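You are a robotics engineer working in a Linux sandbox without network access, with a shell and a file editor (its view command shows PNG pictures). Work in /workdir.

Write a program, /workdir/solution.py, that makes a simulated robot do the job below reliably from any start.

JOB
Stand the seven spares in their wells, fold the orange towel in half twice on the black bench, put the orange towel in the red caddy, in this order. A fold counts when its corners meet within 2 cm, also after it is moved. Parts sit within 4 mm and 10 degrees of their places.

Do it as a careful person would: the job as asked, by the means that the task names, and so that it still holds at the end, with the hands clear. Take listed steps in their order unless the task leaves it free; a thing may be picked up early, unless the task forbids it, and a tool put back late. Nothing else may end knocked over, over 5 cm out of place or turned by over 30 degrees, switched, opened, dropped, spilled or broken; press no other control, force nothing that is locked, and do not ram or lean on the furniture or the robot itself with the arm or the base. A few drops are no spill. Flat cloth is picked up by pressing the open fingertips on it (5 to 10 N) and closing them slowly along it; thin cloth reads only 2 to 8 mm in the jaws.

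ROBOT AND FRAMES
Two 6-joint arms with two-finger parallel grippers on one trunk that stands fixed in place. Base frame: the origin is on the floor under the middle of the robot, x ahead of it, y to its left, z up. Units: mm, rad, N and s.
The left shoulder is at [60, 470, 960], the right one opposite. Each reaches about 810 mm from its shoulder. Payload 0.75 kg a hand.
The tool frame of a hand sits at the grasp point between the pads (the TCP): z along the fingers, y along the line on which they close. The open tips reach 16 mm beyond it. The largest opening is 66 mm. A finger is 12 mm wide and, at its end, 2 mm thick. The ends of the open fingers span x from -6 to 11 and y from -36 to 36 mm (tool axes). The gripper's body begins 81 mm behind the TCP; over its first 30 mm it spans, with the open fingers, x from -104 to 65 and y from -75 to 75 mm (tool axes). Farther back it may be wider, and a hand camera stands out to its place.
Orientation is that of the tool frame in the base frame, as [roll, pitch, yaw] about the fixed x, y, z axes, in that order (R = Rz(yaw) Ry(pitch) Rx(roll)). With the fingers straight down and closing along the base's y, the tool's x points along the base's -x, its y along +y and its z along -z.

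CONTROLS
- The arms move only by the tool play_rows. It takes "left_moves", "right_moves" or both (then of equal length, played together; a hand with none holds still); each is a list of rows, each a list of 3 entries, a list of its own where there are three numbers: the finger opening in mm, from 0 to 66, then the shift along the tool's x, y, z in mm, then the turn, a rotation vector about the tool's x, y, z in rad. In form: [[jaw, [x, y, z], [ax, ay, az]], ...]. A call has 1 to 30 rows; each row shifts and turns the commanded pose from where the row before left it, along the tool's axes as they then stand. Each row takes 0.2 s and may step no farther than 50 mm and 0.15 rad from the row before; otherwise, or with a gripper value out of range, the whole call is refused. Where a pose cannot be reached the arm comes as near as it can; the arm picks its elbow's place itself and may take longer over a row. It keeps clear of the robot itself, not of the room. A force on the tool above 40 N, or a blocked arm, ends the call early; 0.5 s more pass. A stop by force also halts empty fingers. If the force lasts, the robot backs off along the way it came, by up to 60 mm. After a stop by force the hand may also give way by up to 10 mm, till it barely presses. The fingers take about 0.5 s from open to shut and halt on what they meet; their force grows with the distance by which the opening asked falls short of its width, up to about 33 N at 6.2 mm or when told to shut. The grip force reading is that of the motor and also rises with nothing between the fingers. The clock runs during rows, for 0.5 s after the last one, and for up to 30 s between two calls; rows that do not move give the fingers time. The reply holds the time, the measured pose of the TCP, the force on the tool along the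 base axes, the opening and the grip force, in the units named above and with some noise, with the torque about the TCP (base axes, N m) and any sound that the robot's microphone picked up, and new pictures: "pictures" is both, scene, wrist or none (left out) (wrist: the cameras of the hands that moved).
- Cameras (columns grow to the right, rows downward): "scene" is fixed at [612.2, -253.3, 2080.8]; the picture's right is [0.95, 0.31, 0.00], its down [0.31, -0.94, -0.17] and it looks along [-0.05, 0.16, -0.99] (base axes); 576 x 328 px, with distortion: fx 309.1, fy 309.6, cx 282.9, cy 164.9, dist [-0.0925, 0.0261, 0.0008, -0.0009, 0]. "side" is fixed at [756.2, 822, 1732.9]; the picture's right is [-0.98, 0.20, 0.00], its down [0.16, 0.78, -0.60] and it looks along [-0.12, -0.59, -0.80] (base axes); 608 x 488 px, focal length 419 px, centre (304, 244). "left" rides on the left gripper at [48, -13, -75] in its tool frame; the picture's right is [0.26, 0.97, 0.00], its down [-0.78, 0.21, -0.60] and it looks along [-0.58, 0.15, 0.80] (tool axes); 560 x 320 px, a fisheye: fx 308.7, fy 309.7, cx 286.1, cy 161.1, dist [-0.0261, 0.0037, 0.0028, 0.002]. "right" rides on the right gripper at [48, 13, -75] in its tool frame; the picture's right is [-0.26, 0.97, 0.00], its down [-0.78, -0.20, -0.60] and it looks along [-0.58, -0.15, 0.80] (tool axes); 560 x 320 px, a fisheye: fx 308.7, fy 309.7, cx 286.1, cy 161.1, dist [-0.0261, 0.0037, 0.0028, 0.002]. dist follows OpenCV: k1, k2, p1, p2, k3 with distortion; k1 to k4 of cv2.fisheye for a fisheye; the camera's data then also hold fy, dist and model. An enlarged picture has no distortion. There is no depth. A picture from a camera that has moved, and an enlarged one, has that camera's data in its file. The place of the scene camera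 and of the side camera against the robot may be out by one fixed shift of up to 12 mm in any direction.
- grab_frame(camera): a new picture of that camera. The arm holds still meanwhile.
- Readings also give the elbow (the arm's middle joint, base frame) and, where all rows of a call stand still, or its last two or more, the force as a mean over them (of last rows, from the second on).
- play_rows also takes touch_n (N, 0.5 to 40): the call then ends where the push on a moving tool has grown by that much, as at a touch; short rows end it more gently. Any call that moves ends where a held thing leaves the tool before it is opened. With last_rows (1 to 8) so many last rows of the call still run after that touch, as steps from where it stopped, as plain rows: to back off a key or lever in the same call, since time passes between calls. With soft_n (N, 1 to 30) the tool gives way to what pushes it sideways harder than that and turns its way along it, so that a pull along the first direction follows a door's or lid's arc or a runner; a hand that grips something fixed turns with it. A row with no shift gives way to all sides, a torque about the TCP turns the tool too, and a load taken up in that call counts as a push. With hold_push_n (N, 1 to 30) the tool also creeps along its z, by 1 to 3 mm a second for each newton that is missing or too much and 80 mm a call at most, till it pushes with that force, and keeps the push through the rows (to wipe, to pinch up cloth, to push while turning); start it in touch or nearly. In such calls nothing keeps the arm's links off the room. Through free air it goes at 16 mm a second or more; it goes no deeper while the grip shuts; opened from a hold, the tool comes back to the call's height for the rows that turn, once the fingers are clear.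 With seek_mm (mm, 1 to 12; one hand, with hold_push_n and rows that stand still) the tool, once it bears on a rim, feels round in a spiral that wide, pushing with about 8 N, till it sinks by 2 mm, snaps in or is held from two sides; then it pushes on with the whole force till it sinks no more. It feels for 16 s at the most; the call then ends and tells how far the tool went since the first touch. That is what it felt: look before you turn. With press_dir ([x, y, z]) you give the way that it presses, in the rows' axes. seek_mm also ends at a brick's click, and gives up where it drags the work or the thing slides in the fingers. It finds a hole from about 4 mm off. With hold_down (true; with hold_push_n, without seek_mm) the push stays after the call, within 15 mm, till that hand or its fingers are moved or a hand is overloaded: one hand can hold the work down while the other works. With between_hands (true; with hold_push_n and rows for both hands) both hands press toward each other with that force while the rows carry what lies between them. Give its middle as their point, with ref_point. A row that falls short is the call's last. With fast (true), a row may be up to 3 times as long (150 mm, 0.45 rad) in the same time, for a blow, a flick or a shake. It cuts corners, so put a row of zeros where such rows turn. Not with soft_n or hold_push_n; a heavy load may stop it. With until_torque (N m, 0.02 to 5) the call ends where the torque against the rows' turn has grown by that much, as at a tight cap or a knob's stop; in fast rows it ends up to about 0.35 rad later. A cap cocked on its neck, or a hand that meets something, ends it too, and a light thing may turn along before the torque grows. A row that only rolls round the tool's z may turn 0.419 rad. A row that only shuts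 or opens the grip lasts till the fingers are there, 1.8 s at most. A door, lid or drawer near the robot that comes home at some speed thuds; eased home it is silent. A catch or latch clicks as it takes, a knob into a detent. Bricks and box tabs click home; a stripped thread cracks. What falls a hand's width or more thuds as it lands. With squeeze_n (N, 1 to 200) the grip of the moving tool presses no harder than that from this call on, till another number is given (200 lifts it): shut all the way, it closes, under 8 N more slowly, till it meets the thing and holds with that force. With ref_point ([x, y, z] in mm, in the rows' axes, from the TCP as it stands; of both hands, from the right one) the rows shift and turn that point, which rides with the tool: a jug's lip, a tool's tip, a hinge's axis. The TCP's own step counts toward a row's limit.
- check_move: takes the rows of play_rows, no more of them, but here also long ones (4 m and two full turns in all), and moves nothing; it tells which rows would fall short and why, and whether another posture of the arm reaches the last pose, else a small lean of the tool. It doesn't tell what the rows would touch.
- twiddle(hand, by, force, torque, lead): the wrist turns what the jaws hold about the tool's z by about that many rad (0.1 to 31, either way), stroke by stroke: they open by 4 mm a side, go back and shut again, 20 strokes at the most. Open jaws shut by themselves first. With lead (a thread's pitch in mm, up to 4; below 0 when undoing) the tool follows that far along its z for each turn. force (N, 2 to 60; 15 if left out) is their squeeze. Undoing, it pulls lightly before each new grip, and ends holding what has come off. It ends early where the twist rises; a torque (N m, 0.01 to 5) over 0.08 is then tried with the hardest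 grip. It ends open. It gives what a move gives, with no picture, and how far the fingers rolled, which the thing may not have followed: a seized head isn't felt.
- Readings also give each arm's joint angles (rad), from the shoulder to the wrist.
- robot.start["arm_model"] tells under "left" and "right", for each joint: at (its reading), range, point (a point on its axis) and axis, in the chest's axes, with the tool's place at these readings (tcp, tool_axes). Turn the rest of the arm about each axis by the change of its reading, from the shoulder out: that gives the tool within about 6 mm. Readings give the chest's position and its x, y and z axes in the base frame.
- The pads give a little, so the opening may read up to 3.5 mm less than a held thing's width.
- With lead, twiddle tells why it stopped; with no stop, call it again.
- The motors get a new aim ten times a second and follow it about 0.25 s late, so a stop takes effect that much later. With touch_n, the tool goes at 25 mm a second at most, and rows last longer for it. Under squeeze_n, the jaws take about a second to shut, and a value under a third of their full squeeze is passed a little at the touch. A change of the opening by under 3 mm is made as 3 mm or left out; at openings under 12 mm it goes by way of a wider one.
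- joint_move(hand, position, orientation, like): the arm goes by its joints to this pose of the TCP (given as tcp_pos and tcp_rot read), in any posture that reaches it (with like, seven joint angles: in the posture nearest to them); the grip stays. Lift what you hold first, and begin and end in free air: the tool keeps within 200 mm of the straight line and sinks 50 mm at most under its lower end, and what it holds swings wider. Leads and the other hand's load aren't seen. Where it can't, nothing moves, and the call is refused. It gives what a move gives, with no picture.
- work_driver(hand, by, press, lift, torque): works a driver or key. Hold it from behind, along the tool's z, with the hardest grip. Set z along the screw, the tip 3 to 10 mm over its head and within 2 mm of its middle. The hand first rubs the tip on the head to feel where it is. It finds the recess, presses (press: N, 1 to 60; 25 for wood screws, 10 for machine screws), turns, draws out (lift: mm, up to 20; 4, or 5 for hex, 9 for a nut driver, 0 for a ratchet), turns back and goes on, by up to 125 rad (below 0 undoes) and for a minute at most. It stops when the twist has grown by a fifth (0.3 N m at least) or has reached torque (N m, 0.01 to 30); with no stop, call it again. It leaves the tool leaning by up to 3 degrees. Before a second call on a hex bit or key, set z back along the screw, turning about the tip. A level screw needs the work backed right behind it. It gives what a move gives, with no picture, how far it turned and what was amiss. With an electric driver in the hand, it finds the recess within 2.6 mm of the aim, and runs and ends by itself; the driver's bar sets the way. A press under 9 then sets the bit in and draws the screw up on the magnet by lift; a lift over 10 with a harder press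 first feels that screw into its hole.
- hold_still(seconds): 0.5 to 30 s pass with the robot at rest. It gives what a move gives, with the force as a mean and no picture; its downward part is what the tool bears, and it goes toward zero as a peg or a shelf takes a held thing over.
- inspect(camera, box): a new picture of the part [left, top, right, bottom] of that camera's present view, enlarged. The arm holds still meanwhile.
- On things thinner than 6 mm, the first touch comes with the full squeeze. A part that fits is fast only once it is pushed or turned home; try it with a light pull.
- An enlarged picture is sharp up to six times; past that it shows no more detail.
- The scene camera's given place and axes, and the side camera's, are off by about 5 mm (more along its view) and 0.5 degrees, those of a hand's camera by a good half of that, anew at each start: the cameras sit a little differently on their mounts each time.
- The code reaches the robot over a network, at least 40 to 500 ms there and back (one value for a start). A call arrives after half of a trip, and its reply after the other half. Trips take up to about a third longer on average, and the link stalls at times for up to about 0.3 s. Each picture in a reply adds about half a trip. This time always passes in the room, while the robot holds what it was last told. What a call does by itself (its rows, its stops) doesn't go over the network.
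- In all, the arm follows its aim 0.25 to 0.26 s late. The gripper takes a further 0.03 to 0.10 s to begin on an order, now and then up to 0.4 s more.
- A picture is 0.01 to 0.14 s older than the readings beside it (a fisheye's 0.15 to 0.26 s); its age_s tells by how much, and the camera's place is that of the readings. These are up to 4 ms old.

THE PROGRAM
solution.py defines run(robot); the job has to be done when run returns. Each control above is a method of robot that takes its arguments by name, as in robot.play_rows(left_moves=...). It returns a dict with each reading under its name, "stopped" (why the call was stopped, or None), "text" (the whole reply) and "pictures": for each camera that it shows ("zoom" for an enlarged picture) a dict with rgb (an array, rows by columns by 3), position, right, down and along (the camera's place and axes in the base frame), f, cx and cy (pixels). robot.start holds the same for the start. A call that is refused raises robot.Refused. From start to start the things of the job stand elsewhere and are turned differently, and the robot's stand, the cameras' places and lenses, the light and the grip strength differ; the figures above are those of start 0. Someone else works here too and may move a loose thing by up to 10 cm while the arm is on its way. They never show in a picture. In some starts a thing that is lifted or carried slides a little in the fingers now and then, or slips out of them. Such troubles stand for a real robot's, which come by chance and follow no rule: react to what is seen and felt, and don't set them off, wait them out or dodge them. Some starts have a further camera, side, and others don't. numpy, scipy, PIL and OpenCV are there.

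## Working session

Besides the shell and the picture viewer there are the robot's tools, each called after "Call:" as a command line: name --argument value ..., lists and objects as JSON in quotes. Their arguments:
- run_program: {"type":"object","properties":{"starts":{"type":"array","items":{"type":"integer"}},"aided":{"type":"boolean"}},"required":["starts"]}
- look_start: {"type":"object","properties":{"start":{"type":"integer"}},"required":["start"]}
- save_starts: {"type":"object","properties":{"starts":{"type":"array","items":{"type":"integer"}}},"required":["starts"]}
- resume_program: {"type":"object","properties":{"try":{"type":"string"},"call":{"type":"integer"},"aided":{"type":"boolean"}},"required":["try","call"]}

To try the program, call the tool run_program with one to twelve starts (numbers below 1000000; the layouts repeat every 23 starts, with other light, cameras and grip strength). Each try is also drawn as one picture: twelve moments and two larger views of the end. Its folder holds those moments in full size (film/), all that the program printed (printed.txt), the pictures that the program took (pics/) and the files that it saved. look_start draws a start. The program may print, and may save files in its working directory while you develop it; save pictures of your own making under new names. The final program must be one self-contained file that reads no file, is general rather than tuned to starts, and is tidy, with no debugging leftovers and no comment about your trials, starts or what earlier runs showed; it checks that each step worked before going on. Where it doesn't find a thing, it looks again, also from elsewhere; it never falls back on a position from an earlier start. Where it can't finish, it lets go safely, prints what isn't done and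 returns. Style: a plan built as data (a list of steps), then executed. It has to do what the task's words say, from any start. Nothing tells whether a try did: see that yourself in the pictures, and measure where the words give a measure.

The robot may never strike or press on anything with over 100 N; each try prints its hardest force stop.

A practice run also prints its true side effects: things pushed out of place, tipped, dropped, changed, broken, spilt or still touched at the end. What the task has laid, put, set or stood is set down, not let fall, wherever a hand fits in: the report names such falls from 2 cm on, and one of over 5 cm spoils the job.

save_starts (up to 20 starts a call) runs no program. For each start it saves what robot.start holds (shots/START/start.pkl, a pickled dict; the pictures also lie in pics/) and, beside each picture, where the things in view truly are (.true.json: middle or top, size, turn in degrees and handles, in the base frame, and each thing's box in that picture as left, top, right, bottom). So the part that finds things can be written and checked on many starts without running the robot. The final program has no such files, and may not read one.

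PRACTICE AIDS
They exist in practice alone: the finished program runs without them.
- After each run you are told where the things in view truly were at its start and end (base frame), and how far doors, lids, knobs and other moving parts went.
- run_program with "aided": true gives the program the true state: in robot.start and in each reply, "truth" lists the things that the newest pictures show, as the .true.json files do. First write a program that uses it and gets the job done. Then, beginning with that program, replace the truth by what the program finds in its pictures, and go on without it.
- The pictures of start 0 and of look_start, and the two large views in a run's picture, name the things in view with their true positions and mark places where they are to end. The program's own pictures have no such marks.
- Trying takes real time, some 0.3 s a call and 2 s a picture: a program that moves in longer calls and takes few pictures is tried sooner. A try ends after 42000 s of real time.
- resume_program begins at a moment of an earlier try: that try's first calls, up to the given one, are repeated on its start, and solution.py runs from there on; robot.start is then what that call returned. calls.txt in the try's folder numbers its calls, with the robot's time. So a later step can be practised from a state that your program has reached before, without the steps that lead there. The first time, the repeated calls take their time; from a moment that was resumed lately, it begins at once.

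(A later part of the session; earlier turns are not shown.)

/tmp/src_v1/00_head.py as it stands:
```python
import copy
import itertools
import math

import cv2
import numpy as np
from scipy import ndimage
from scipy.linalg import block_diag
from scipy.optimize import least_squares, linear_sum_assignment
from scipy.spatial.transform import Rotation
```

```bash
cd /workdir && cat src/00_head.py src/10_geometry.py src/70_rig.py
```

```text
import collections
import contextlib
import copy
import functools
import itertools
import math
import re

import cv2
import numpy as np
from scipy import ndimage
from scipy.linalg import block_diag
from scipy.optimize import least_squares, linear_sum_assignment
from scipy.spatial.transform import Rotation

# ---------------------------------------------------------------- geometry

UP = np.array([0.0, 0.0, 1.0])


def turn(vector):
    """Rotation matrix of a rotation vector."""
    return cv2.Rodrigues(np.asarray(vector, float))[0]


def turn_of(matrix):
    """Rotation vector of a rotation matrix."""
    return Rotation.from_matrix(matrix).as_rotvec()


def about_z(angle):
    c, s = math.cos(angle), math.sin(angle)
    return np.array([[c, -s, 0.0], [s, c, 0.0], [0.0, 0.0, 1.0]])


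def unit(v):
    v = np.asarray(v, float)
    return v / (np.linalg.norm(v, axis=-1, keepdims=True) + 1e-12)


def length(v):
    return float(np.linalg.norm(v))


def wrap(angle, period=2 * math.pi):
    return (angle + period / 2) % period - period / 2


def heading(v):
    return math.atan2(v[1], v[0])


def level(angle):
    """Horizontal unit vector with this heading."""
    return np.array([math.cos(angle), math.sin(angle), 0.0])


def at_height(point, z):
    return np.array([point[0], point[1], z], float)


class Pose:
    """A rigid transform: position p in mm and rotation matrix R."""

    def __init__(self, p=(0, 0, 0), R=None):
        self.p = np.array(p, float)
        self.R = np.eye(3) if R is None else np.array(R, float)

    def __mul__(self, other):
        return Pose(self.R @ other.p + self.p, self.R @ other.R)

    def __call__(self, points):
        return np.asarray(points, float) @ self.R.T + self.p

    def inverse(self):
        return Pose(-self.R.T @ self.p, self.R.T)

    def shifted(self, by):
        return Pose(self.p + by, self.R)

    def nudged(self, six):
        """Shifted by six[:3] and turned about its own origin by six[3:], in the outer axes."""
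        return Pose(self.p + six[:3], turn(six[3:]) @ self.R)

    def minus(self, other):
        """The nudge that takes the other pose to this one."""
        return np.concatenate([self.p - other.p, turn_of(self.R @ other.R.T)])

    def toward(self, other, part):
        return self.nudged(other.minus(self) * part)


class View:
    """A picture with its lens and the pose of its camera."""

    def __init__(self, picture):
        self.rgb = np.ascontiguousarray(picture["rgb"])
        axes = np.column_stack([picture["right"], picture["down"], picture["along"]])
        self.pose = Pose(picture["position"], Rotation.from_matrix(axes).as_matrix())
        self.focal = np.array([picture["f"], picture.get("fy", picture["f"])], float)
        self.centre = np.array([picture["cx"], picture["cy"]], float) - 0.5
        self.model = picture.get("model")
        self.dist = np.array(picture.get("dist", np.zeros(5)), float)
        self.size = np.array(self.rgb.shape[1::-1])
        self.known = {}

    def lens(self, local):
        """Pixels of points given in the camera's axes."""
        x, y, z = np.moveaxis(np.asarray(local, float), -1, 0)
        k = self.dist
        if self.model == "fisheye":
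            r = np.hypot(x, y) + 1e-9
            angle = np.arctan2(r, z)
            a2 = np.minimum(angle, 1.6) ** 2
            scale = angle * (1 + a2 * (k[0] + a2 * (k[1] + a2 * (k[2] + a2 * k[3])))) / r
            u, v = x * scale, y * scale
        else:
            z = np.maximum(z, 1e-3)
            u, v = x / z, y / z
            if self.model:
                r2 = np.minimum(u * u + v * v, 4.0)
                scale = 1 + r2 * (k[0] + r2 * (k[1] + r2 * k[4]))
                u, v = (u * scale + 2 * k[2] * u * v + k[3] * (r2 + 2 * u * u),
                        v * scale + k[2] * (r2 + 2 * v * v) + 2 * k[3] * u * v)
        return np.stack([u, v], -1) * self.focal + self.centre

    def pixels(self, points):
        return self.lens((np.asarray(points, float) - self.pose.p) @ self.pose.R)

    def rays(self, pixels):
        flat = ((np.asarray(pixels, float) - self.centre) / self.focal).reshape(-1, 1, 2)
        if self.model == "fisheye":
            flat = cv2.fisheye.undistortPoints(flat, np.eye(3), self.dist[:4])
        elif self.model:
            flat = cv2.undistortPoints(flat, np.eye(3), self.dist)
        local = np.column_stack([flat.reshape(-1, 2), np.ones(len(flat))])
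        return unit(local @ self.pose.R.T).reshape(np.shape(pixels)[:-1] + (3,))

    def on_plane(self, pixels, z):
        """Where the rays through these pixels meet the level plane at height z."""
        rays = self.rays(pixels)
        return self.pose.p + rays * ((z - self.pose.p[2]) / rays[..., 2:])

    def holds(self, pixels, margin=0):
        return np.all((pixels >= margin) & (pixels <= self.size - 1 - margin), axis=-1)


def per_view(function):
    """Keeps with a picture what the function makes of it."""
    @functools.wraps(function)
    def remembered(view, *arguments):
        key = (function.__name__, *arguments)
        if key not in view.known:
            view.known[key] = function(view, *arguments)
        return view.known[key]
    return remembered


def stitched(views):
    """One picture out of several enlarged ones from a camera that stands still."""
    whole = copy.copy(views[0])
    whole.focal = np.mean([view.focal for view in views], axis=0)
    corners = np.array([(corner - view.centre) / view.focal for view in views for corner in (0, view.size - 1)])
    whole.centre = -corners.min(axis=0) * whole.focal
    whole.size = np.ceil(np.ptp(corners, axis=0) * whole.focal).astype(int)
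    total = np.zeros((*whole.size[::-1], 4), np.float32)
    for view in views:
        scale = whole.focal / view.focal
        weight = np.outer(*[np.minimum(np.arange(n), np.arange(n)[::-1]) for n in view.size[::-1]]) ** 2.0
        layer = np.dstack([view.rgb * weight[..., None], weight]).astype(np.float32)
        total += cv2.warpAffine(layer, np.column_stack([np.diag(scale), whole.centre - scale * view.centre]),
                                tuple(whole.size.tolist()))
    covered = total[..., 3:] > 0
    whole.rgb = np.where(covered, total[..., :3] / np.maximum(total[..., 3:], 1e-9), 0).round().astype(np.uint8)
    whole.hidden = cv2.dilate((~covered).astype(np.uint8), np.ones((13, 13)))
    return whole


def sample(image, pixels):
    """Bilinear samples of an image at a 2-D array of pixels."""
    pixels = np.asarray(pixels, np.float32)
    return cv2.remap(image, pixels[..., 0], pixels[..., 1], cv2.INTER_LINEAR, borderMode=cv2.BORDER_REPLICATE)


# ---------------------------------------------------------------- moving and looking

HANDS = ("left", "right")
OPEN = 66.0
FINGERS_DOWN = np.diag([-1.0, 1.0, -1.0])


class Unfinished(Exception):
    """A step can't be completed."""


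class Mishap(Exception):
    """A move went otherwise than planned; the step may be tried again after a new look."""


def hand_axes(facing, lean=(0.0, 0.0, 0.0)):
    """Fingers down with the camera looking along the heading facing, then leaned so that the tips swing along lean."""
    return turn(np.cross(lean, UP)) @ about_z(facing) @ FINGERS_DOWN


class Arm:
    """One arm's state. Poses are true ones, save aim, which is the pose last commanded."""

    def __init__(self, name, link, survey):
        self.name, self.link, self.survey = name, link, survey
        self.jaw, self.aim, self.trim = OPEN, None, np.zeros(6)
        self.least_width = None  # the opening under which what it holds is lost
        self.sag = np.array([0.011, 0.055, 0.009])
        self.doubt = np.diag([0, 0, 0, 0, 0, 0, 0.003, 0.015, 0.002]) ** 2

    def read(self, reply):
        self.read_pose = Pose(reply[self.name + "_tcp_pos"],
                              Rotation.from_euler("xyz", reply[self.name + "_tcp_rot"]).as_matrix())
        self.q = self.link.inverse(self.read_pose)
        self.width = reply[self.name + "_width"]
        self.force = np.array(reply.get(self.name + "_mean force", reply[self.name + "_contact_force"]))

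    @property
    def offsets(self):
        return self.survey["joints", self.name]

    @property
    def pose(self):
        return self.link.forward(self.q + self.offsets).shifted(self.survey["base", self.name])

    def joints_for(self, pose):
        """What the joints read when the tool truly stands at this pose."""
        return self.link.inverse(pose.shifted(-self.survey["base", self.name])) - self.offsets

    def loads(self, q):
        """How far each of the sag's terms lets the joints hang below their command."""
        loads = np.zeros((6, 3))
        loads[1, :2] = 1.0, length((self.link.chain(q)[1][4] - self.link.shoulder)[:2]) / 1000 - 0.4
        loads[2, 2] = math.sin(q[1] + q[2])
        return loads

    def stiction(self, q):
        """By how much each joint trails its command, in rad; the shoulder's friction grows with its load."""
        return np.array([4, max(11 + 30 * self.loads(q)[1, 1], 6), 5, 1.5, 1.5, 3.5]) / 1000

    def droop(self, q):
        return self.loads(q) @ self.sag

    def command(self, pose):
        q = self.joints_for(pose)
        return q - self.droop(q)

    @property
    def goal(self):
        """The true pose that the present command asks for."""
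        q = self.link.inverse(self.aim) - self.trim
        return self.link.forward(q + self.droop(q) + self.offsets).shifted(self.survey["base", self.name])

    def row(self, q, jaw):
        """The row that takes the command to these joint angles and this opening; None keeps either as it is."""
        step = np.zeros(6) if q is None else (self.aim.inverse() * self.link.forward(q)).minus(Pose())
        step /= max(1, length(step[:3]) / 49, length(step[3:]) / 0.145)
        self.aim = self.aim * Pose().nudged(step)
        if jaw is not None:
            self.jaw, self.least_width = float(np.clip(jaw, 0, OPEN)), None
        return [self.jaw, np.round(step[:3], 4).tolist(), np.round(step[3:], 6).tolist()]

    def forget_aim(self):
        """Guesses the command from the readings, after the robot has changed it by itself."""
        self.aim, self.trim = self.link.forward(self.q - self.droop(self.q)), np.zeros(6)
        self.doubt = block_diag(np.diag([12, 12, 12, 0.025, 0.025, 0.025]) ** 2, self.doubt[6:, 6:])

    def forget_depth(self, way):
        """Guesses from the readings how far the robot has moved the command along this way in order to press."""
        self.aim = self.aim.shifted(way * ((self.pose.p - self.goal.p) @ way))
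        self.doubt[:3, :3] += np.outer(way, way) * 8 ** 2 + np.eye(3)

    def learn_aim(self):
        """With the hand at rest in free air, corrects the command and the sag by the readings."""
        q = self.link.inverse(self.aim) - self.trim
        jacobian = self.link.jacobian(q)
        slope = np.column_stack([np.eye(6), jacobian @ self.loads(q)])
        noise = jacobian * (0.004 + 0.5 * (self.stiction(q) - np.abs(self.trim)))
        gain = self.doubt @ slope.T @ np.linalg.inv(slope @ self.doubt @ slope.T + noise @ noise.T)
        step = gain @ jacobian @ (self.q - q - self.droop(q))
        self.aim, self.sag = self.aim.nudged(step[:6]), self.sag + step[6:]
        self.doubt = self.doubt - gain @ slope @ self.doubt

    def bearing_down(self, force):
        """The options under which the hand keeps pushing straight down."""
        return {"hold_push_n": force, "press_dir": (-self.aim.R[2]).tolist()}

    def ease(self, *poses):
        return min(self.link.ease(pose) for pose in poses)

    def radius(self, points):
        return np.linalg.norm((np.asarray(points) - self.link.shoulder)[..., :2], axis=-1)

    def outward(self, point):
        return unit(at_height(np.asarray(point) - self.link.shoulder, 0))

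    def polar(self, pose):
        """A pose as bearing, radius and height round the waist, with the hand's lean and spin against that bearing."""
        away = pose.p - self.link.shoulder
        R = about_z(-heading(away)) @ pose.R
        axis = np.cross(-UP, R[:, 2])
        swing = unit(axis) * math.atan2(length(axis), -R[2, 2])
        return np.array([heading(away), length(away[:2]), pose.p[2], swing[0], swing[1],
                         heading(-(turn(-swing) @ R)[:, 0])])

    def from_polar(self, polar):
        bearing, radius, z, swing_x, swing_y, spin = polar
        return Pose(at_height(self.link.shoulder + radius * level(bearing), z),
                    about_z(bearing) @ turn([swing_x, swing_y, 0]) @ about_z(spin) @ FINGERS_DOWN)

    def line_to(self, *stops):
        poses = [self.goal, *stops]

        def path(s):
            leg = min(int(s * len(stops)), len(stops) - 1)
            return poses[leg].toward(poses[leg + 1], s * len(stops) - leg)
        return path

    def swing_to(self, *stops):
        polars = np.array([self.polar(pose) for pose in (self.goal, *stops)])
        return lambda s: self.from_polar([np.interp(s * len(stops), range(len(polars)), part) for part in polars.T])

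    def raised(self, pose, by):
        """The pose lifted, and drawn in as far as the arm's reach asks."""
        pose = pose.shifted(UP * by)
        wrist = pose.p - self.link.hand * pose.R[:, 2] - self.link.shoulder
        excess = length(wrist[:2]) - math.sqrt((self.link.span - 10) ** 2 - wrist[2] ** 2)
        return pose.shifted(-max(excess, 0) * unit(at_height(wrist, 0)))

    def rest_pose(self):
        """Folded over the robot's own stand, out of the overhead camera's way."""
        return self.from_polar([-math.copysign(1.45, self.link.shoulder[1]), 230, self.link.shoulder[2] + 70, 0, 0, 0])


class Rig:
    """The robot's controls, in calibrated terms."""

    def __init__(self, robot):
        self.robot, start = robot, robot.start
        links = {hand: Linkage(start["arm_model"][hand], start["chest position"]) for hand in HANDS}
        self.survey = Survey(links)
        self.arms = [Arm(hand, links[hand], self.survey) for hand in HANDS]
        self.lenses = {name: View(picture) for name, picture in start["pictures"].items()}
        self.read(start)
        for arm in self.arms:
            arm.forget_aim()
            arm.mount = arm.read_pose.inverse() * self.lenses[arm.name].pose

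    def read(self, reply):
        self.reply = reply
        for arm in self.arms:
            arm.read(reply)

    def play(self, commands, jaws=None, **options):
        """Plays lists of joint commands, one list per arm, with a list of openings for all."""
        first, count = 0, len(next(iter(commands.values())))
        jaws = [None] * count if jaws is None else jaws
        while first < count:
            part = slice(first, first + 30)
            moves = {arm.name + "_moves": list(map(arm.row, joints[part], jaws[part])) for arm, joints in commands.items()}
            self.read(self.robot.play_rows(**moves, **options))
            stopped = self.reply["stopped"]
            if "hold_push_n" not in options and any(length(arm.goal.p - arm.pose.p) > 50 for arm in commands):
                stopped = stopped or "the arm did not follow"
            if stopped:
                note("STOPPED", stopped[:90], [arm.width for arm in commands])
            for arm in commands:
                if stopped or "out of reach" in self.reply["text"]:
                    arm.forget_aim()
                elif "hold_push_n" in options:
                    arm.forget_depth(arm.aim.R @ options.get("press_dir", UP))
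            for arm in commands:
                if arm.least_width and arm.width < arm.least_width:
                    arm.least_width = None
                    raise Mishap(f"the {arm.name} hand lost its hold")
            if stopped and "held thing" not in stopped:
                raise Mishap(stopped)
            first += int(re.search(r"row (\d+)", stopped + " row 30")[1]) if stopped else 30

    def follow(self, paths, speed=200.0, rest=1, touching=False, **options):
        """Moves arms together along paths, each a function from 0..1 to true poses, easing in and out."""
        marks = np.linspace(0, 1, 41)
        cost = np.full(40, 1e-6)
        for path in paths.values():
            poses = [path(s) for s in marks]
            steps = np.array([b.minus(a) for a, b in zip(poses, poses[1:])])
            cost = np.maximum.reduce([cost, np.linalg.norm(steps[:, :3], axis=1) / (0.2 * speed),
                                      np.linalg.norm(steps[:, 3:], axis=1) / min(0.125, speed / 1000)])
        total = np.append(0, np.cumsum(cost))
        count = int(math.ceil(total[-1])) + 2
        pace = np.minimum(1, np.minimum(np.arange(count) + 1, count - np.arange(count)) / 3)
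        stations = np.interp(np.cumsum(pace) / pace.sum() * total[-1], total, marks)
        commands = {}
        for arm, path in paths.items():
            before, commands[arm] = arm.command(path(0)), []
            for s in stations:
                q = arm.command(path(s))
                slack = arm.stiction(q)
                arm.trim, before = np.clip(arm.trim + 300 * slack * (q - before), -slack, slack), q
                commands[arm].append(q + arm.trim)
            commands[arm] += commands[arm][-1:] * rest
        self.play(commands, **options)
        if not touching:
            for arm in paths:
                arm.learn_aim()

    def line(self, arm, pose, speed=120.0, **options):
        self.follow({arm: arm.line_to(pose)}, speed, **options)

    def lines(self, routes, speed=90.0, **options):
        self.follow({arm: arm.line_to(*poses) for arm, poses in routes.items()}, speed, **options)

    def swing(self, arm, pose, speed=210.0, **options):
        self.follow({arm: arm.swing_to(pose)}, speed, **options)

    def settle(self, goals, within=1.5, tries=4):
        """Corrects the commands till each arm stands at its goal."""
        for _ in range(tries):
            errors = {arm: goal.minus(arm.pose) for arm, goal in goals.items()}
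            paths = {arm: arm.line_to(arm.goal.nudged(0.8 * error)) for arm, error in errors.items()
                     if length(error * [1, 1, 0.5, 40, 40, 40]) > within}
            if not paths:
                return
            self.follow(paths, 60.0)

    def grip(self, arms, jaw, rows=3, **options):
        self.play({arm: [None] * rows for arm in arms}, [jaw] * rows, **options)

    def press(self, arm, force, rows):
        """Lets the hand creep straight down till it pushes with this force."""
        self.play({arm: [None] * rows}, **arm.bearing_down(force))

    def park(self, *arms):
        """Draws arms up and in, then round to their rest."""
        paths = {}
        for arm in arms:
            rest = arm.rest_pose()
            if length(arm.pose.p - rest.p) > 40:
                paths[arm] = arm.swing_to(arm.from_polar([arm.polar(arm.goal)[0], *arm.polar(rest)[1:]]), rest)
        if paths:
            self.follow(paths, 210.0, rest=0)

    def calibrated(self, view, arm):
        """Gives a picture its camera's true pose and, for a hand's camera, the fingers' shade."""
        view.source = (arm.name, arm.q, arm.mount) if arm else ("scene", None, self.lenses["scene"].pose)
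        self.survey.refresh(view)
        if arm:
            view.hidden = finger_shade(view, arm.pose.inverse() * view.pose, arm.width, 2.5)
        return view

    def look(self, arm=None):
        """A new picture from an arm's camera, or from the overhead one."""
        name = arm.name if arm else "scene"
        reply = self.robot.grab_frame(camera=name)
        return self.with_pose(View(reply["pictures"][name]), arm)

    def with_pose(self, view, arm):
        if arm:
            arm.q = arm.link.inverse(view.pose * arm.mount.inverse())
        return self.calibrated(view, arm)

    def enlarged(self, middle, half, arm=None):
        name = arm.name if arm else "scene"
        size = self.lenses[name].size
        middle = np.clip(middle, 0, size)
        box = np.concatenate([np.maximum(middle - half, 0), np.minimum(middle + half, size)])
        reply = self.robot.inspect(camera=name, box=[int(round(v)) for v in box])
        return self.with_pose(View(reply["pictures"]["zoom"]), arm)

    def lens(self, arm=None):
        """A camera's whole view from where it now stands, to reckon with; its picture is an old one."""
        return self.calibrated(copy.copy(self.lenses[arm.name if arm else "scene"]), arm)

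    def zoom(self, points, arm=None, margin=15.0):
        """An enlarged picture that takes in these points."""
        wide = self.lens(arm)
        pixels = wide.pixels(np.atleast_2d(points))
        pad = margin * wide.focal[0] / length(np.mean(np.atleast_2d(points), axis=0) - wide.pose.p)
        half = np.maximum(np.ptp(pixels, axis=0) / 2 + pad, wide.size / 12)
        return self.enlarged((pixels.min(axis=0) + pixels.max(axis=0)) / 2, half, arm)

    def overview(self, points):
        """A sharp overhead picture of these points, stitched from enlarged tiles."""
        wide = self.lens()
        pixels = np.clip(wide.pixels(points), 0, wide.size)
        half, rim = wide.size / [12, 8.6], 5
        counts = np.ceil((np.ptp(pixels, axis=0) + 1) / (2 * (half - rim)))
        low = (pixels.min(axis=0) + pixels.max(axis=0)) / 2 - counts * (half - rim)
        tiles = np.unique((pixels - low) // (2 * (half - rim)), axis=0)
        return stitched([self.enlarged(low + (2 * tile + 1) * (half - rim), half) for tile in tiles])
```

```bash
cd /workdir && cat src/86_handling.py src/80_scene.py
```

```text
# ---------------------------------------------------------------- handling the spares

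OVER_ALL = 135.0  # height of the grasp point at which the fingertips pass over any spare


def nearest_twin(shape, pose, like):
    """Of the poses in which the spare looks the same, the one turned most like another."""
    if shape.round:
        local = pose.R.T @ like.R
        return pose * Pose(R=about_z(math.atan2(local[1, 0] - local[0, 1], local[0, 0] + local[1, 1])))
    return max(twins(shape, pose), key=lambda twin: np.trace(twin.R.T @ like.R))


def travel(work, arm, tool):
    """Takes the hand over everything in its way to a pose, so high that a held spare could slide without touching."""
    rig, boxes, start = work.rig, hand_boxes(arm.width), arm.goal
    rig.park(*[other for other in rig.arms if other is not arm])
    points, lowest, sweeps = obstacles(work, work.held and work.hop.name), work.bench + OVER_ALL, [(boxes, 0, 20)]
    if work.held:
        shape, lowest = SPARES[work.hop.name], min(start.p[2], tool.p[2])
        load, slide = work.held(shape.spots[0]), shape.top(start * work.held) - start.p[2] + 16
        sweeps.append((np.array([[load.min(axis=0), load.max(axis=0)]]), slide, 6))
    for height in lowest + np.arange(0, 200, 8):
        ends = [arm.raised(end, max(height - end.p[2], 0)) for end in (start, tool)]
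        poses = [arm.from_polar(polar) for polar in np.linspace(arm.polar(ends[0]), arm.polar(ends[1]), 30)]
        if all(clearance(work, arm, pose.shifted(-UP * drop), body, points) > room
               for body, drop, room in sweeps for pose in poses):
            break
    speed, sinks = 110.0 if work.held else 200.0, ends[1].p[2] > tool.p[2] + 3
    if ends[0].p[2] > start.p[2] + 3:
        rig.line(arm, ends[0], speed, rest=0)
    rig.swing(arm, ends[1] if sinks else tool, speed, rest=0 if sinks else 2)
    if sinks:
        rig.line(arm, tool, 0.7 * speed, rest=2)


def rise(work, arm):
    """Lifts a hand clear of everything on the bench."""
    if arm.pose.p[2] < work.bench + OVER_ALL - 10:
        work.rig.line(arm, arm.raised(arm.pose, work.bench + OVER_ALL - arm.pose.p[2]), 100.0)


def viewpoint(work, arm, tool, target):
    """A pose above all spares, turned about like the tool, from which the hand's camera sees the target well."""
    boxes, points = hand_boxes(OPEN), obstacles(work)
    facing = heading(np.cross(tool.R[:, 1], UP))
    pitch = np.clip(math.asin(tool.R[:, 2] @ level(facing)), -0.4, 0.4)
    for facing, pitch in ((facing, pitch), (facing, pitch - 0.25), (heading(arm.outward(target)), 0.0),
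                          (heading(arm.outward(target)), 0.55)):
        R = hand_axes(facing, level(facing) * pitch)
        camera, sight = R @ (arm.mount.p * [1, 0, 1]), R @ [-0.4, 0, 1]
        pose = Pose(target - camera + sight * (work.bench + OVER_ALL + camera[2] - target[2]) / sight[2], R)
        if arm.ease(pose) > 0 and clearance(work, arm, pose, boxes, points) > 10:
            break
    return pose


def sight_spare(work, arm, name, reach):
    """Looks with the hand's camera for a spare round the place where it is expected; returns its fit or None."""
    pose = work.spares[name]
    best = recognise(work, work.rig.look(arm), name, places_near(work, SPARES[name].middle(work.spares[name]), reach))
    tag(what="sight", name=name, fit=best and (best.pose.p, best.pose.R))
    note("sight", name, best and (best.likeness, best.share, work.spares[name].minus(pose) * [1, 1, 1, 57, 57, 57]))
    return best


def check_hold(work, view):
    """Finds how the spare sits in the fingers, in which it may have slid, and marks what it hides of the picture."""
    tool, shape, plain = work.hop.arm.pose, SPARES[work.hop.name], without_caddy(work, view)

    def slid(slide, tilt):
        anchor = (tool * Pose(R=turn([0, tilt, 0])) * work.held).shifted(-UP * slide)
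        freedom = carried(anchor.p - tool.p) @ in_axes(tool.R) @ np.diag([2.0, 1.5, 1.5, 0.015, 0.035, 0.03])
        return fit_spare(plain, shape, anchor, freedom)

    fits = [slid(slide, tilt) for slide in (0, 6, 12, 19, 26, 33, -6, -12) for tilt in (0, -0.12, 0.12)]
    if not likeliest(fits, 0.3):
        fits += [slid(slide, tilt) for slide in (0, 7) for tilt in np.arange(-1.5, 1.6, 0.15)]
    best = likeliest(fits, max(1.3 * fits[0].likeness + 0.02, LIKELY)) or fits[0]
    note("hold", fits.index(best), best.likeness, best.share, (tool.inverse() * best.pose).minus(work.held) * [1, 1, 1, 57, 57, 57])
    tag(what="held", name=work.hop.name, fit=(best.pose.p, best.pose.R))
    if best.likeness > LIKELY:
        work.held = tool.inverse() * best.pose
    hide_behind(view, shape, best.pose)


def sight_grasp(work):
    """Looks at the spare that is to be taken and returns the hand's pose for that."""
    _, arm, name, grasp, start, _ = work.hop
    if not sight_spare(work, arm, name, 24):
        give_up_place(work, name, f"the {name} isn't where it was seen")
    tool = work.spares[name] * grasp
    if length(tool.minus(start * grasp) * [1, 1, 1, 50, 50, 50]) > 20 or arm.ease(tool) < -0.06:
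        raise Mishap(f"the {name} lies otherwise than it seemed")
    return tool


def just_over(work, tool):
    """The pose over a grasp at which the fingertips clear the spare."""
    name = work.hop.name
    return work.hop.arm.raised(tool, SPARES[name].top(work.spares[name]) + 28 - tool.p[2])


def pick_up(work, hop):
    """Looks at the spare from close by, takes it and lifts it a little."""
    rig, arm, name, shape = work.rig, hop.arm, hop.name, SPARES[hop.name]
    work.hop, work.spares[name], arm.jaw = hop, hop.start, jaw_for(shape, hop.grasp)
    travel(work, arm, viewpoint(work, arm, hop.start * hop.grasp, shape.middle(hop.start)))
    tool = sight_grasp(work)
    travel(work, arm, just_over(work, tool))
    if tool.R[2, 0] > -0.25:
        tool = sight_grasp(work)
    rig.follow({arm: arm.swing_to(just_over(work, tool), tool)}, 60.0)
    rig.settle({arm: tool}, 2.0, 2)
    note("at", arm.pose.minus(tool) * [1, 1, 1, 57, 57, 57])
    work.handled.add(name)
    rig.grip([arm], 0.0, squeeze_n=25 if shape.round else 14)
    note("shut", arm.width, rig.reply[arm.name + "_grasp_force"], arm.pose.minus(tool) * [1, 1, 1, 57, 57, 57])
    if not 2 < arm.width < width_in(shape, hop.grasp) + 4:
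        give_up_place(work, name, f"the fingers missed the {name}")
    grasp = work.spares[name].inverse() * arm.pose
    square = Pose(R=about_z(0 if shape.round else -wrap(heading(grasp.R[:, 1]), math.pi / 2)))
    work.held, arm.least_width = (square * grasp).inverse(), min(0.5 * arm.width, 12)
    work.held.p[1] -= work.held(UP * grasp.p[2])[1]
    rig.line(arm, arm.raised(tool, 32), 80.0, rest=2)
    check_hold(work, rig.look(arm))


def let_go(work):
    """Opens the fingers round a spare that rests, and lifts them clear of it."""
    rig, arm, name, shape = work.rig, work.hop.arm, work.hop.name, SPARES[work.hop.name]
    work.spares[name], work.held, tool = arm.pose * work.held, None, arm.pose
    rig.grip([arm], jaw_for(shape, work.hop.grasp), 2)
    rig.line(arm, just_over(work, tool), 70.0, rest=0)
    travel(work, arm, viewpoint(work, arm, tool, shape.middle(work.spares[name])))


def misplacement(work, place):
    """How far the held spare is from this pose."""
    return (work.hop.arm.pose * work.held).minus(place)


def carry_over(work, place, height):
    """Takes the held spare to this height over a place and looks whether it can be put there as it is held."""
    arm, name = work.hop.arm, work.hop.name
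    travel(work, arm, arm.raised(place * work.held.inverse(), height))
    view = work.rig.look(arm)
    check_hold(work, view)
    tool = place * work.held.inverse()
    if arm.ease(tool) < -0.06 or clearance(work, arm, tool, hand_boxes(arm.width), obstacles(work, name)) < -4:
        raise Mishap(f"the {name} slid in the fingers")
    return view


def steer(work, place, height, speed):
    """Moves the held spare to a height over a place."""
    arm = work.hop.arm
    foot = (arm.goal * work.held).nudged(-misplacement(work, place)).shifted(UP * height)
    work.rig.line(arm, foot * work.held.inverse(), speed, rest=2)
    note("steer", height, misplacement(work, place) * [1, 1, 1, 57, 57, 57], arm.force)


def inch(work, aside, drop):
    """Lowers the held spare and swings its foot aside from the wrist, whose joints stick least."""
    arm, goal = work.hop.arm, work.hop.arm.goal
    wrist = Pose(goal(-UP * arm.link.hand))
    lever = goal(work.held.p) - wrist.p
    swing = np.cross(UP, aside) / lever[2]
    pose = wrist * Pose(R=turn(swing)) * wrist.inverse() * goal
    work.rig.line(arm, pose.shifted(-UP * (drop + np.cross(swing, lever)[2])), 30.0, rest=0, touching=True)


def feel_in(work, place):
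    """Lowers the held spare in small steps, keeping it over a well; tells whether its foot passed the rim."""
    arm, free = work.hop.arm, work.hop.arm.force[2]
    for step in range(14):
        error = misplacement(work, place)[:3]
        note("inch", error, arm.force)
        if error[2] < WELL_DEPTH - 5:
            return True
        if arm.force[2] > free + 5:
            return False
        aligned = length(error[:2]) < 0.7 + 0.1 * step or abs(error[2] - WELL_DEPTH - 1) > 3.5
        inch(work, -0.8 * at_height(error, 0) * (error[2] > WELL_DEPTH - 2), 2.5 * aligned)
    return False


def set_down(work, place):
    """Carries the held spare to a free place and lets it go once it bears."""
    rig, arm, name = work.rig, work.hop.arm, work.hop.name
    carry_over(work, place, 30)
    steer(work, place, 6, 50.0)
    rig.press(arm, 2.5, 7)
    note("down", misplacement(work, place) * [1, 1, 1, 57, 57, 57], arm.force)
    let_go(work)
    fit = sight_spare(work, arm, name, 70)
    if not fit or abs(fit.pose.R[2, 2] - place.R[2, 2]) > 0.5:
        work.bad_spots.append(place.p)


def sight_well(work, view, near):
    """The held spare's pose in its well, as this picture shows the rack."""
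    fit = Fit(view, caddy_edges, work.caddy, work.survey.freedom(view, work.caddy.p, work.caddy_key, loose(1, 1, 0.5)))
    tag(caddy=(fit.pose.p, fit.pose.R))
    note("well", fit.score, fit.share, fit.strain, fit.pose(well_mouth(work.hop.name)) - work.caddy(well_mouth(work.hop.name)))
    if fit.score < 0.2:
        raise Mishap("the caddy isn't where it was seen")
    return nearest_twin(SPARES[work.hop.name], seat_of(fit.pose, work.hop.name), near)


def insert(work):
    """Carries the held spare to its well, feels it in and lets it go once it stands on the well's floor."""
    rig, arm, name = work.rig, work.hop.arm, work.hop.name
    place = sight_well(work, carry_over(work, work.hop.goal, WELL_DEPTH + 26), work.hop.goal)
    for attempt in range(12):
        steer(work, place, WELL_DEPTH + 8, 40.0)
        view = rig.look(arm)
        check_hold(work, view)
        place = sight_well(work, view, place)
        if feel_in(work, place.shifted(0.7 * math.sqrt(max(attempt - 1, 0)) * level(2.4 * attempt))):
            inch(work, np.zeros(3), misplacement(work, place)[2] - 8)
            rig.press(arm, 3, 7)
            if misplacement(work, place)[2] > 3:
                check_hold(work, rig.look(arm))
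            note("in", attempt, misplacement(work, place) * [1, 1, 1, 57, 57, 57], arm.force)
            if misplacement(work, place)[2] < 7:
                let_go(work)
                confirm_seat(work, rig.look(arm), name)
                return
        rig.line(arm, arm.pose.shifted(UP * (WELL_DEPTH + 18 - misplacement(work, place)[2])), 50.0)
    raise Mishap(f"the {name} didn't go into its well")


def confirm_seat(work, view, name):
    """Notes whether a picture shows the spare upright and all the way down in its well."""
    seat = seat_of(work.caddy, name)
    for other in work.seated - {name}:
        if length(work.spares[other].p - view.pose.p) < length(seat.p - view.pose.p):
            hide_behind(view, SPARES[other], work.spares[other])
    fit, *proud = [fit_spare(view, SPARES[name].in_well(), seat.shifted(UP * height), loose(1.5, 1.5, 1.5, 0.025, 0.04), 0.25)
                   for height in (0, 14, WELL_DEPTH)]
    good = likeliest([fit, *proud], 1.1 * LIKELY) is fit and fit.strain < 4.5
    tag(what="seat", name=name, fit=(fit.pose.p, fit.pose.R))
    note("seat", name, good, fit.likeness, fit.share, fit.strain, fit.pose.minus(seat) * [1, 1, 1, 57, 57, 57])
    if good:
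        work.seated.add(name)
        work.spares[name] = seat
    else:
        work.seated.discard(name)
    return good


def inspect_seat(work, name):
    """Looks from close by whether a spare stands in its well."""
    arm, target = rack_arm(work), SPARES[name].middle(seat_of(work.caddy, name))
    arm.jaw, across_row = OPEN, heading(arm.outward(target) + 2 * work.caddy.R[:, 1])
    travel(work, arm, viewpoint(work, arm, Pose(R=hand_axes(across_row)), target))
    return confirm_seat(work, work.rig.look(arm), name)


def free_hands(work):
    """Puts a held spare down, opens the hands and lifts them clear."""
    if work.held and work.hop.arm.least_width:
        _, arm, name, _, start, _ = work.hop
        spot, boxes, points = free_spot(work, name, [arm], 450), hand_boxes(OPEN), obstacles(work, name)
        place = Pose(spot.p + start.p - on_surfaces(work, start.p), start.R)
        turned = [place.nudged(np.append(np.zeros(5), angle)) for angle in np.radians(range(0, 360, 15))]
        set_down(work, min(turned, key=lambda pose: awkwardness(work, arm, pose * work.held.inverse(), boxes, points)))
    work.held = None
    for arm in work.arms:
        if arm.jaw < arm.width + 3:
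            work.rig.grip([arm], min(max(arm.width + 2 * FINGER_GAP, 30), OPEN), 2)
        rise(work, arm)


def seat_spare(work, name):
    """Brings a spare to its well, by as many carries as that takes; a neighbour that is in the way goes first."""
    for _ in range(8):
        if name in work.seated:
            return
        take_stock(work)
        seat = seat_of(work.caddy, name)
        if name in work.handled and length(work.spares.get(name, seat).p - seat.p) < 30 and inspect_seat(work, name):
            return
        if name not in work.spares:
            search_from_hands(work, name)
        apart = {other: length(pose.p - work.spares[name].p) for other, pose in work.spares.items()}
        queue = [other for other in sorted(apart, key=apart.get) if apart[other] < 150 and other not in work.seated]
        hop = next(filter(None, (next_hop(work, other) for other in queue)), None)
        if not hop:
            give_up_place(work, name, f"no hand can get at the {name}")
        note("HOP", hop.name, hop.arm.name, hop.cost, hop.start, hop.goal, hop.grasp)
        pick_up(work, hop)
        if length(hop.goal.p - seat_of(work.caddy, hop.name).p) < 1:
            insert(work)
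        else:
            set_down(work, hop.goal)
    raise Mishap(f"the {name} isn't in its well yet")


def check_seats(work):
    """Looks at each well, and seats a spare again that doesn't stand in it."""
    check_caddy(work)
    for name in SPARES:
        if not inspect_seat(work, name):
            seat_spare(work, name)


# ---------------------------------------------------------------- the workplace

class Workplace:
    """What is known of the bench and the things on it."""

    def __init__(self, robot):
        self.rig = Rig(robot)
        self.survey, self.arms = self.rig.survey, self.rig.arms
        self.caddy_key = self.top = self.towel = self.roughness = None
        self.spares, self.seated, self.handled = {}, set(), set()
        self.misses, self.bad_spots = [], []
        self.hop = self.held = None
        self.attempt, self.dice = 0, np.random.default_rng(0)
        self.hem = self.lower_end = None  # from the top layer's end to its stripe; where the lower layers end

    @property
    def bench(self):
        return self.survey.bench

    @property
    def caddy(self):
        return self.survey.landmark(self.caddy_key)

    def dither(self, size):
        """Nothing at a step's first try, and something of about this size at later ones, so that they differ."""
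        return self.dice.uniform(-size, size) * min(self.attempt, 3)


def caddy_corners(pose):
    return pose(np.column_stack([CORNER_SIGNS * CADDY_HALF, np.full(4, CADDY_RIM / 2)]))


def find_caddy(work):
    """Finds the caddy, and by it the bench's height, from overhead."""
    rig = work.rig
    for _ in range(3):
        rig.park(*rig.arms)
        for rough in spot_caddy(rig.look())[:3]:
            view = rig.zoom(caddy_corners(rough), margin=30)
            ray = np.append(unit(rough.p - view.pose.p), np.zeros(3))
            fit = fit_caddy(view, rough, np.column_stack([loose(6, 6, 0, 0.01, 0.03), 40 * ray]))
            if fit.score > 0.45 - 0.02 * len(work.seated):
                work.caddy_key = work.survey.new_landmark(fit.pose)
                work.survey.add(work.caddy_key, fit)
                return
    raise Unfinished("the red caddy was not found")


def check_caddy(work):
    """Looks from overhead whether the caddy is still in its place, and finds it anew if not."""
    work.rig.park(*work.rig.arms)
    fit = Fit(work.rig.zoom(caddy_corners(work.caddy), margin=30), caddy_edges, work.caddy, loose(3, 3, spin=0.01))
    if fit.score < 0.25 or fit.strain > 1.5:
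        note("caddy moved", fit.score, fit.strain)
        find_caddy(work)


def find_bench(work):
    """Finds the bench's top, which arms reach it, and the towel on it."""
    work.top = spot_bench(work.rig.look(), work.caddy)
    work.arms = [arm for arm in work.rig.arms if work.top.depth(arm.link.shoulder) > -600]
    find_towel(work)


def find_towel(work):
    """Finds the towel's outline from overhead, and how wrinkled it is where."""
    rig = work.rig
    for _ in range(3):
        rig.park(*rig.arms)
        work.top = Outline([at_height(corner, work.bench) for corner in work.top.corners])
        rough = spot_towel(rig.look(), work.top)
        if rough:
            view = rig.zoom(rough.corners, margin=60)
            work.towel = towel = spot_towel(view, work.top) or rough
            work.roughness = lambda points: roughness(view, towel, points)
            tag(what="towel", corners=towel.corners)
            note("towel", towel.corners[:, :2].ravel(), towel.length, towel.widths, towel.misfit)
            return view
    raise Unfinished("the orange towel was not found")


def sight_caddy(work, view):
    """Fits the caddy in a picture and, where that works, improves the calibration by it."""
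    fit = fit_caddy(view, work.caddy, work.survey.freedom(view, work.caddy.p, work.caddy_key))
    good = fit.score > 0.45 and fit.share > 0.12 and fit.strain < 6
    note("caddy", view.source[0], fit.score, fit.share, fit.strain, good)
    if good:
        work.survey.add(work.caddy_key, fit)
    return good


def aimed(arm, eye, target, roll=0.0):
    """The tool pose that puts the hand's camera at eye with the target showing between the fingertips."""
    sight = arm.mount.R @ unit([0.0, -0.2, 1.0])
    wanted = unit(target - eye)
    R = hand_axes(heading(wanted))
    axis = np.cross(R @ sight, wanted)
    R = turn(wanted * roll) @ turn(unit(axis) * math.asin(length(axis))) @ R
    return Pose(eye - R @ arm.mount.p, R)


def calibration_pose(work, arm, target, steepest):
    """The reachable view of a target that tells most about the arm, or else the one that looks down most steeply."""
    survey, bearing = work.survey, heading(target - arm.link.shoulder)
    best = (-np.inf, None)
    for swing, radius, height, roll in itertools.product(
            (-0.9, -0.45, 0, 0.45, 0.9), (220, 330, 440, 540), (230, 320, 410), (-0.7, 0, 0.7)):
        eye = at_height(arm.link.shoulder + radius * level(bearing + swing), work.bench + height)
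        pose = aimed(arm, eye, target, roll)
        steepness = height / length(target - eye)
        if arm.ease(pose) < 0.1 or steepness < 0.38 or not in_free_air(work, arm, pose):
            continue
        slope = survey.slope((arm.name, arm.link.inverse(pose), arm.mount), eye)[:, :survey.blocks["mount", "scene"].start]
        spread = slope @ survey.spread[:slope.shape[1], :slope.shape[1]] @ slope.T
        gain = np.linalg.slogdet(spread + survey.JITTER)[1] - length(target - eye) / 500
        best = max(best, (min(steepness, 0.85) - abs(roll) - abs(swing) if steepest else gain, pose), key=lambda b: b[0])
    return best[1]


def in_free_air(work, arm, pose):
    """Whether a hand at this pose is well clear of the bench's things, the robot's stand and the other arm's rest."""
    others = [other.rest_pose().p for other in work.rig.arms if other is not arm]
    over_stand = pose.p[0] < 260 and abs(pose.p[1]) < 700
    return (pose.p[2] > work.bench + (200 if over_stand else 145) and length((pose.p - others[0])[:2]) > 330
            and length((pose.p - arm.link.shoulder)[:2]) > 200)


def calibrate(work, arm, count=6):
    """Looks at the caddy from several sides to learn the arm's joint offsets and its camera's mount."""
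    rig, views, good = work.rig, [], 0
    while good < count and len(views) < count + 4:
        target = work.caddy([0, 60 - 7 * len(views), RACK_TOP])
        with contextlib.suppress(Mishap):
            rig.swing(arm, calibration_pose(work, arm, target, steepest=not views), rest=2)
        far = length(arm.pose.p - target) > 400
        views.append(rig.zoom(caddy_corners(work.caddy), arm, 40 if good else 90) if far else rig.look(arm))
        good += sight_caddy(work, views[-1])
    if sum(sight_caddy(work, work.survey.withdraw(view)) for view in views) < 4:
        raise Mishap(f"the {arm.name} hand's camera can't make out the caddy")


def calibrate_arms(work):
    check_caddy(work)
    for arm in sorted(work.arms, key=lambda arm: arm.radius(work.caddy.p)):
        calibrate(work, arm)
        work.rig.park(arm)
```

```bash
cd /workdir && cat dev/x_base.py dev/y1.py mk.sh dev/sm.py dev/show.py; ls runs | tail -12
```

```text
import pickle, time, os
LOG=[]
class Rec:
    def __init__(s,robot):
        s.r=robot; s.start=robot.start; s.last=robot.start; s.Refused=robot.Refused
        LOG.append(('start',{},s.strip(robot.start)))
    def strip(s,d):
        o=dict(d); o['pictures']={c:{k:(cv2.imencode('.png',v[...,::-1])[1] if k=='rgb' else v) for k,v in p.items()} for c,p in (d.get('pictures') or {}).items()}
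        return o
    def __getattr__(s,n):
        f=getattr(s.r,n)
        def g(**k):
            t=time.time(); d=f(**k); o=s.strip(d); o['wall']=time.time()-t; LOG.append((n,k,o))
            if 'left_tcp_pos' in d: s.last=d
            return d
        return g
def save(): pickle.dump(LOG,open('log.pkl','wb'))
def tag(**k): LOG[-1][2].update(k)
def rpose(d,h): return Pose(d[h+'_tcp_pos'],Rotation.from_euler('xyz',d[h+'_tcp_rot']).as_matrix())
def xtool(yaw,tilt=0,side=0):
    return about_z(yaw)@turn([side,0,0])@turn([0,-tilt,0])@np.diag([-1.,1,-1])
def xrows(a,b,jaw,step=40,astep=0.12):
    w=turn_of(a.R.T@b.R)
    n=int(max(1,np.ceil(length(b.p-a.p)/step),np.ceil(length(w)/astep)))
    out=[];R=a.R
    for i in range(n):
        out.append([float(jaw),(R.T@(b.p-a.p)/n).tolist(),(w/n).tolist()]); R=R@turn(w/n)
    return out
class X:
    def __init__(s,r,h): s.r=r; s.h=h; s.c=rpose(r.last,h); s.jaw=66
    def go(s,T,still=2,step=40,**k):
        rows=xrows(s.c,T,s.jaw,step)+[[s.jaw,[0,0,0],[0,0,0]]]*still
        while len(rows)>30: s.r.play_rows(**{s.h+'_moves':rows[:30]}); rows=rows[30:]
        d=s.r.play_rows(**{s.h+'_moves':rows},**k); s.c=T; tag(cmd=(s.h,T.p,T.R)); return d
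    def jm(s,T):
        d=s.r.joint_move(hand=s.h,position=T.p.tolist(),orientation=Rotation.from_matrix(T.R).as_euler('xyz').tolist()); s.c=T; tag(cmd=(s.h,T.p,T.R)); return d
def xzoom(r,cam,view,P,rad):
    px=view.pixels(np.array(P,float)); h=rad*view.focal[0]/length(np.array(P)-view.pose.p)
    b=[px[0]-h,px[1]-h,px[0]+h,px[1]+h]
    b=[int(round(np.clip(v,0,m))) for v,m in zip(b,list(view.size)*2)]
    try: return r.inspect(camera=cam,box=b)
    except r.Refused as e: print('refused',b,e)
def truths(d): return {t['name']+('T' if 'top' in t else ''):t for t in d.get('truth',[])}
import warnings; warnings.filterwarnings("ignore",message="Gimbal")
def fmt(a):
    if isinstance(a,Pose): return fmt(a.p)+fmt(np.degrees(Rotation.from_matrix(a.R).as_euler('xyz')))
    if isinstance(a,(float,np.floating)): return '%.2f'%a
    if isinstance(a,np.ndarray): return np.array2string(a,precision=1,suppress_small=True,max_line_width=200).replace('\n','')
    if isinstance(a,(list,tuple)): return '('+' '.join(fmt(x) for x in a)+')'
    return str(a)
def note(*a):
    n=sum(1 for x in LOG if x[0] not in('start','check_move'))
    NOTES.append('[%d] '%n+' '.join(fmt(x) for x in a))
NOTES=[]
def save():
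    pickle.dump(LOG,open('log.pkl','wb')); open('notes.txt','w').write('\n'.join(NOTES)+'\n')
TN={'grease pot':'grease pot','descaler bottle':'small descaler bottle','thermostat carton':'yellow thermostat carton','drain valve':'drain valve','anode rod':'anode rod','sealant stick':'sealant stick','lamp carton':'blue lamp carton'}
def tspare(T,n):
    t=T[TN[n]]; return Pose(t['centre'][:2]+[t['foot_top_z'][0]],about_z(np.radians(t['yaw']+90)))
_wp=Rig.with_pose
def _wp2(self,view,arm):
    v=_wp(self,view,arm); tag(vpose=(v.pose.p,v.pose.R),arm=arm and arm.name,tool=arm and (arm.pose.p,arm.pose.R),width=arm and arm.width,bench=self.survey.bench if 'bench' in self.survey.blocks else None); return v
Rig.with_pose=_wp2
import types,io
class _P(pickle.Pickler):
    def persistent_id(s,o):
        if isinstance(o,Rec): return 'ROBOT'
        if isinstance(o,(type,types.FunctionType)) and globals().get(o.__name__) is o: return o.__name__
def ncalls(): return BASE[0]+sum(1 for x in LOG if x[0] not in('start','check_move'))
BASE=[0]
def checkpoint(w,label=''):
    n=ncalls()
    with open(f'ck{n}.pkl','wb') as f: _P(f).dump(w)
    note('CHECKPOINT',n,label)
def restore(r,run,n):
    class U(pickle.Unpickler):
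        def persistent_load(s,i): return r if i=='ROBOT' else globals()[i]
    w=U(open(f'/workdir/runs/{run}/ck{n}.pkl','rb')).load(); BASE[0]=n
    for k,v in vars(Workplace(types.SimpleNamespace(start=start_of(run)))).items(): vars(w).setdefault(k,v)
    return w
def start_of(run):
    d=dict(pickle.load(open('/workdir/shots/0/start.pkl','rb'))); return d
def note(*a): NOTES.append('[%d] '%ncalls()+' '.join(fmt(x) for x in a))
def show(w,p,rad=100):
    if globals().get('SHOW') and 'side' in w.rig.lenses: xzoom(w.rig.robot,'side',w.rig.lenses['side'],p,rad); tag(what='show')
_ft=find_towel
def find_towel(w):
    v=_ft(w); globals().get('SHOW')==2 and tag(what='show'); t=truths(LOG[-1][2]).get('orange towel')
    if t and (t['lies_open']<.94 or len(w.seated)==7):
        c=np.array(t['own_corners']); note('TRUE',(c-[0,0,w.bench]).astype(int).tolist(),t['lies_open'],'gaps',[round(length((c[i]-c[j])[:2])) for i,j in((0,1),(2,3),(1,2),(0,3),(0,2),(1,3))])
    return v
def peek(w,arm,rad=70):
    if globals().get('SHOW'):
        show(w,arm.pose(UP*16),rad); tr(w,arm); w.rig.look(arm); tag(what='show')
def tr(w,arm=None):
    t=truths(LOG[-1][2]).get('orange towel')
    if t and arm: note('true in tool',arm.pose.inverse()(t['own_corners']).round().astype(int).tolist(),arm.width)
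    elif t:
        c=np.array(t['own_corners']); note('true',(c-[0,0,w.bench]).astype(int).tolist(),t['lies_open'],'gaps',[round(length((c[i]-c[j])[:2])) for i,j in((0,1),(2,3),(1,2),(0,3),(0,2),(1,3))])
def variant(*V):
    f='/workdir/dev/counter'; i=int(open(f).read()); open(f,'w').write(str(i+1)); globals().update(V[i%len(V)]); note('VARIANT',V[i%len(V)])
import traceback
def run(robot):
    r=Rec(robot)
    try:
        first=0
        if globals().get("VARIANTS"): variant(*VARIANTS)
        if globals().get('RESUME'):
            run_,n,first=RESUME(robot) if callable(RESUME) else RESUME; w=restore(r,run_,n)
        else: w=Workplace(r)
        for step in PLAN[first:globals().get('UPTO',99)]:
            t=time.time(); c=time.process_time(); note('STEP',step.what)
            try: carry_out(w,step)
            except Unfinished as e: note('UNFINISHED',e); print('UNFINISHED',step.what,e); break
            rough=w.roughness; w.roughness=None; checkpoint(w,'%.0fs'%(time.time()-t)); w.roughness=rough
    except Exception: note(traceback.format_exc()); print(traceback.format_exc()[-600:])
    finally: save()
#!/bin/bash
cd /workdir; cat src/*.py dev/x_base.py dev/$1 > solution.py; echo "$2" >> solution.py; python3 -m py_compile solution.py
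from lib import *
# summary of a batch
run=int(sys.argv[1])
for s in starts(run):
    d=rundir(run,s)
    if not os.path.exists(d+'/notes.txt'): print(s,'NO NOTES'); continue
    N=open(d+'/notes.txt').read().split('\n'); out=[]; last=None; g=[]
    for l in N:
        if ' TRUE ' in l: v=list(map(int,l.split('gaps (')[1][:-1].split())); last=max(v[:2]) if max(v)>300 else max(v)
        if ' STEP ' in l: step=l
        if 'CHECKPOINT' in l and 'towel' in step and 'find' not in step: g.append('%s@%s'%(last,l.split()[2]))
        if 'MISHAP' in l or 'UNFINI' in l or 'Error' in l: out.append(re.sub(r'MISHAP |stand the | in its well|the ','',l)[:90])
    print(s,'L%d'%(s%23),' '.join(g),'|','; '.join(out[:int(sys.argv[2]) if sys.argv[2:] else 6]),len(out))
from lib import *
run,s=sys.argv[1],sys.argv[2]; a=int(sys.argv[3]) if len(sys.argv)>3 else 0; b=int(sys.argv[4]) if len(sys.argv)>4 else 9999
mode=sys.argv[5] if len(sys.argv)>5 else 'show'
L=load(run,s); ims=[];lab=[]; n=-1
for nm,k,o in L:
    n+=nm!='check_move'
    if a<=n<=b and (mode!='show' or o.get('what')=='show'):
        for c,p in o['pictures'].items():
            cam=k.get('camera',c)
            if mode not in('show','all') and cam not in mode: continue
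            im=dec(p)['rgb'][...,::-1]; f=min(400/im.shape[1],270/im.shape[0]); ims.append(cv2.resize(im,None,fx=f,fy=f,interpolation=cv2.INTER_AREA)); lab.append(f'{n} {cam}')
print(len(ims),'wall',sum(o.get('wall',0) for _,_,o in L))
mont(ims[:24],4,'/workdir/view/a.png',labels=lab)
057_start115
058_start115
059_start115
060_start121
060_start122
060_start125
060_start127
060_start129
060_start131
060_start133
060_start5
060_start50
```

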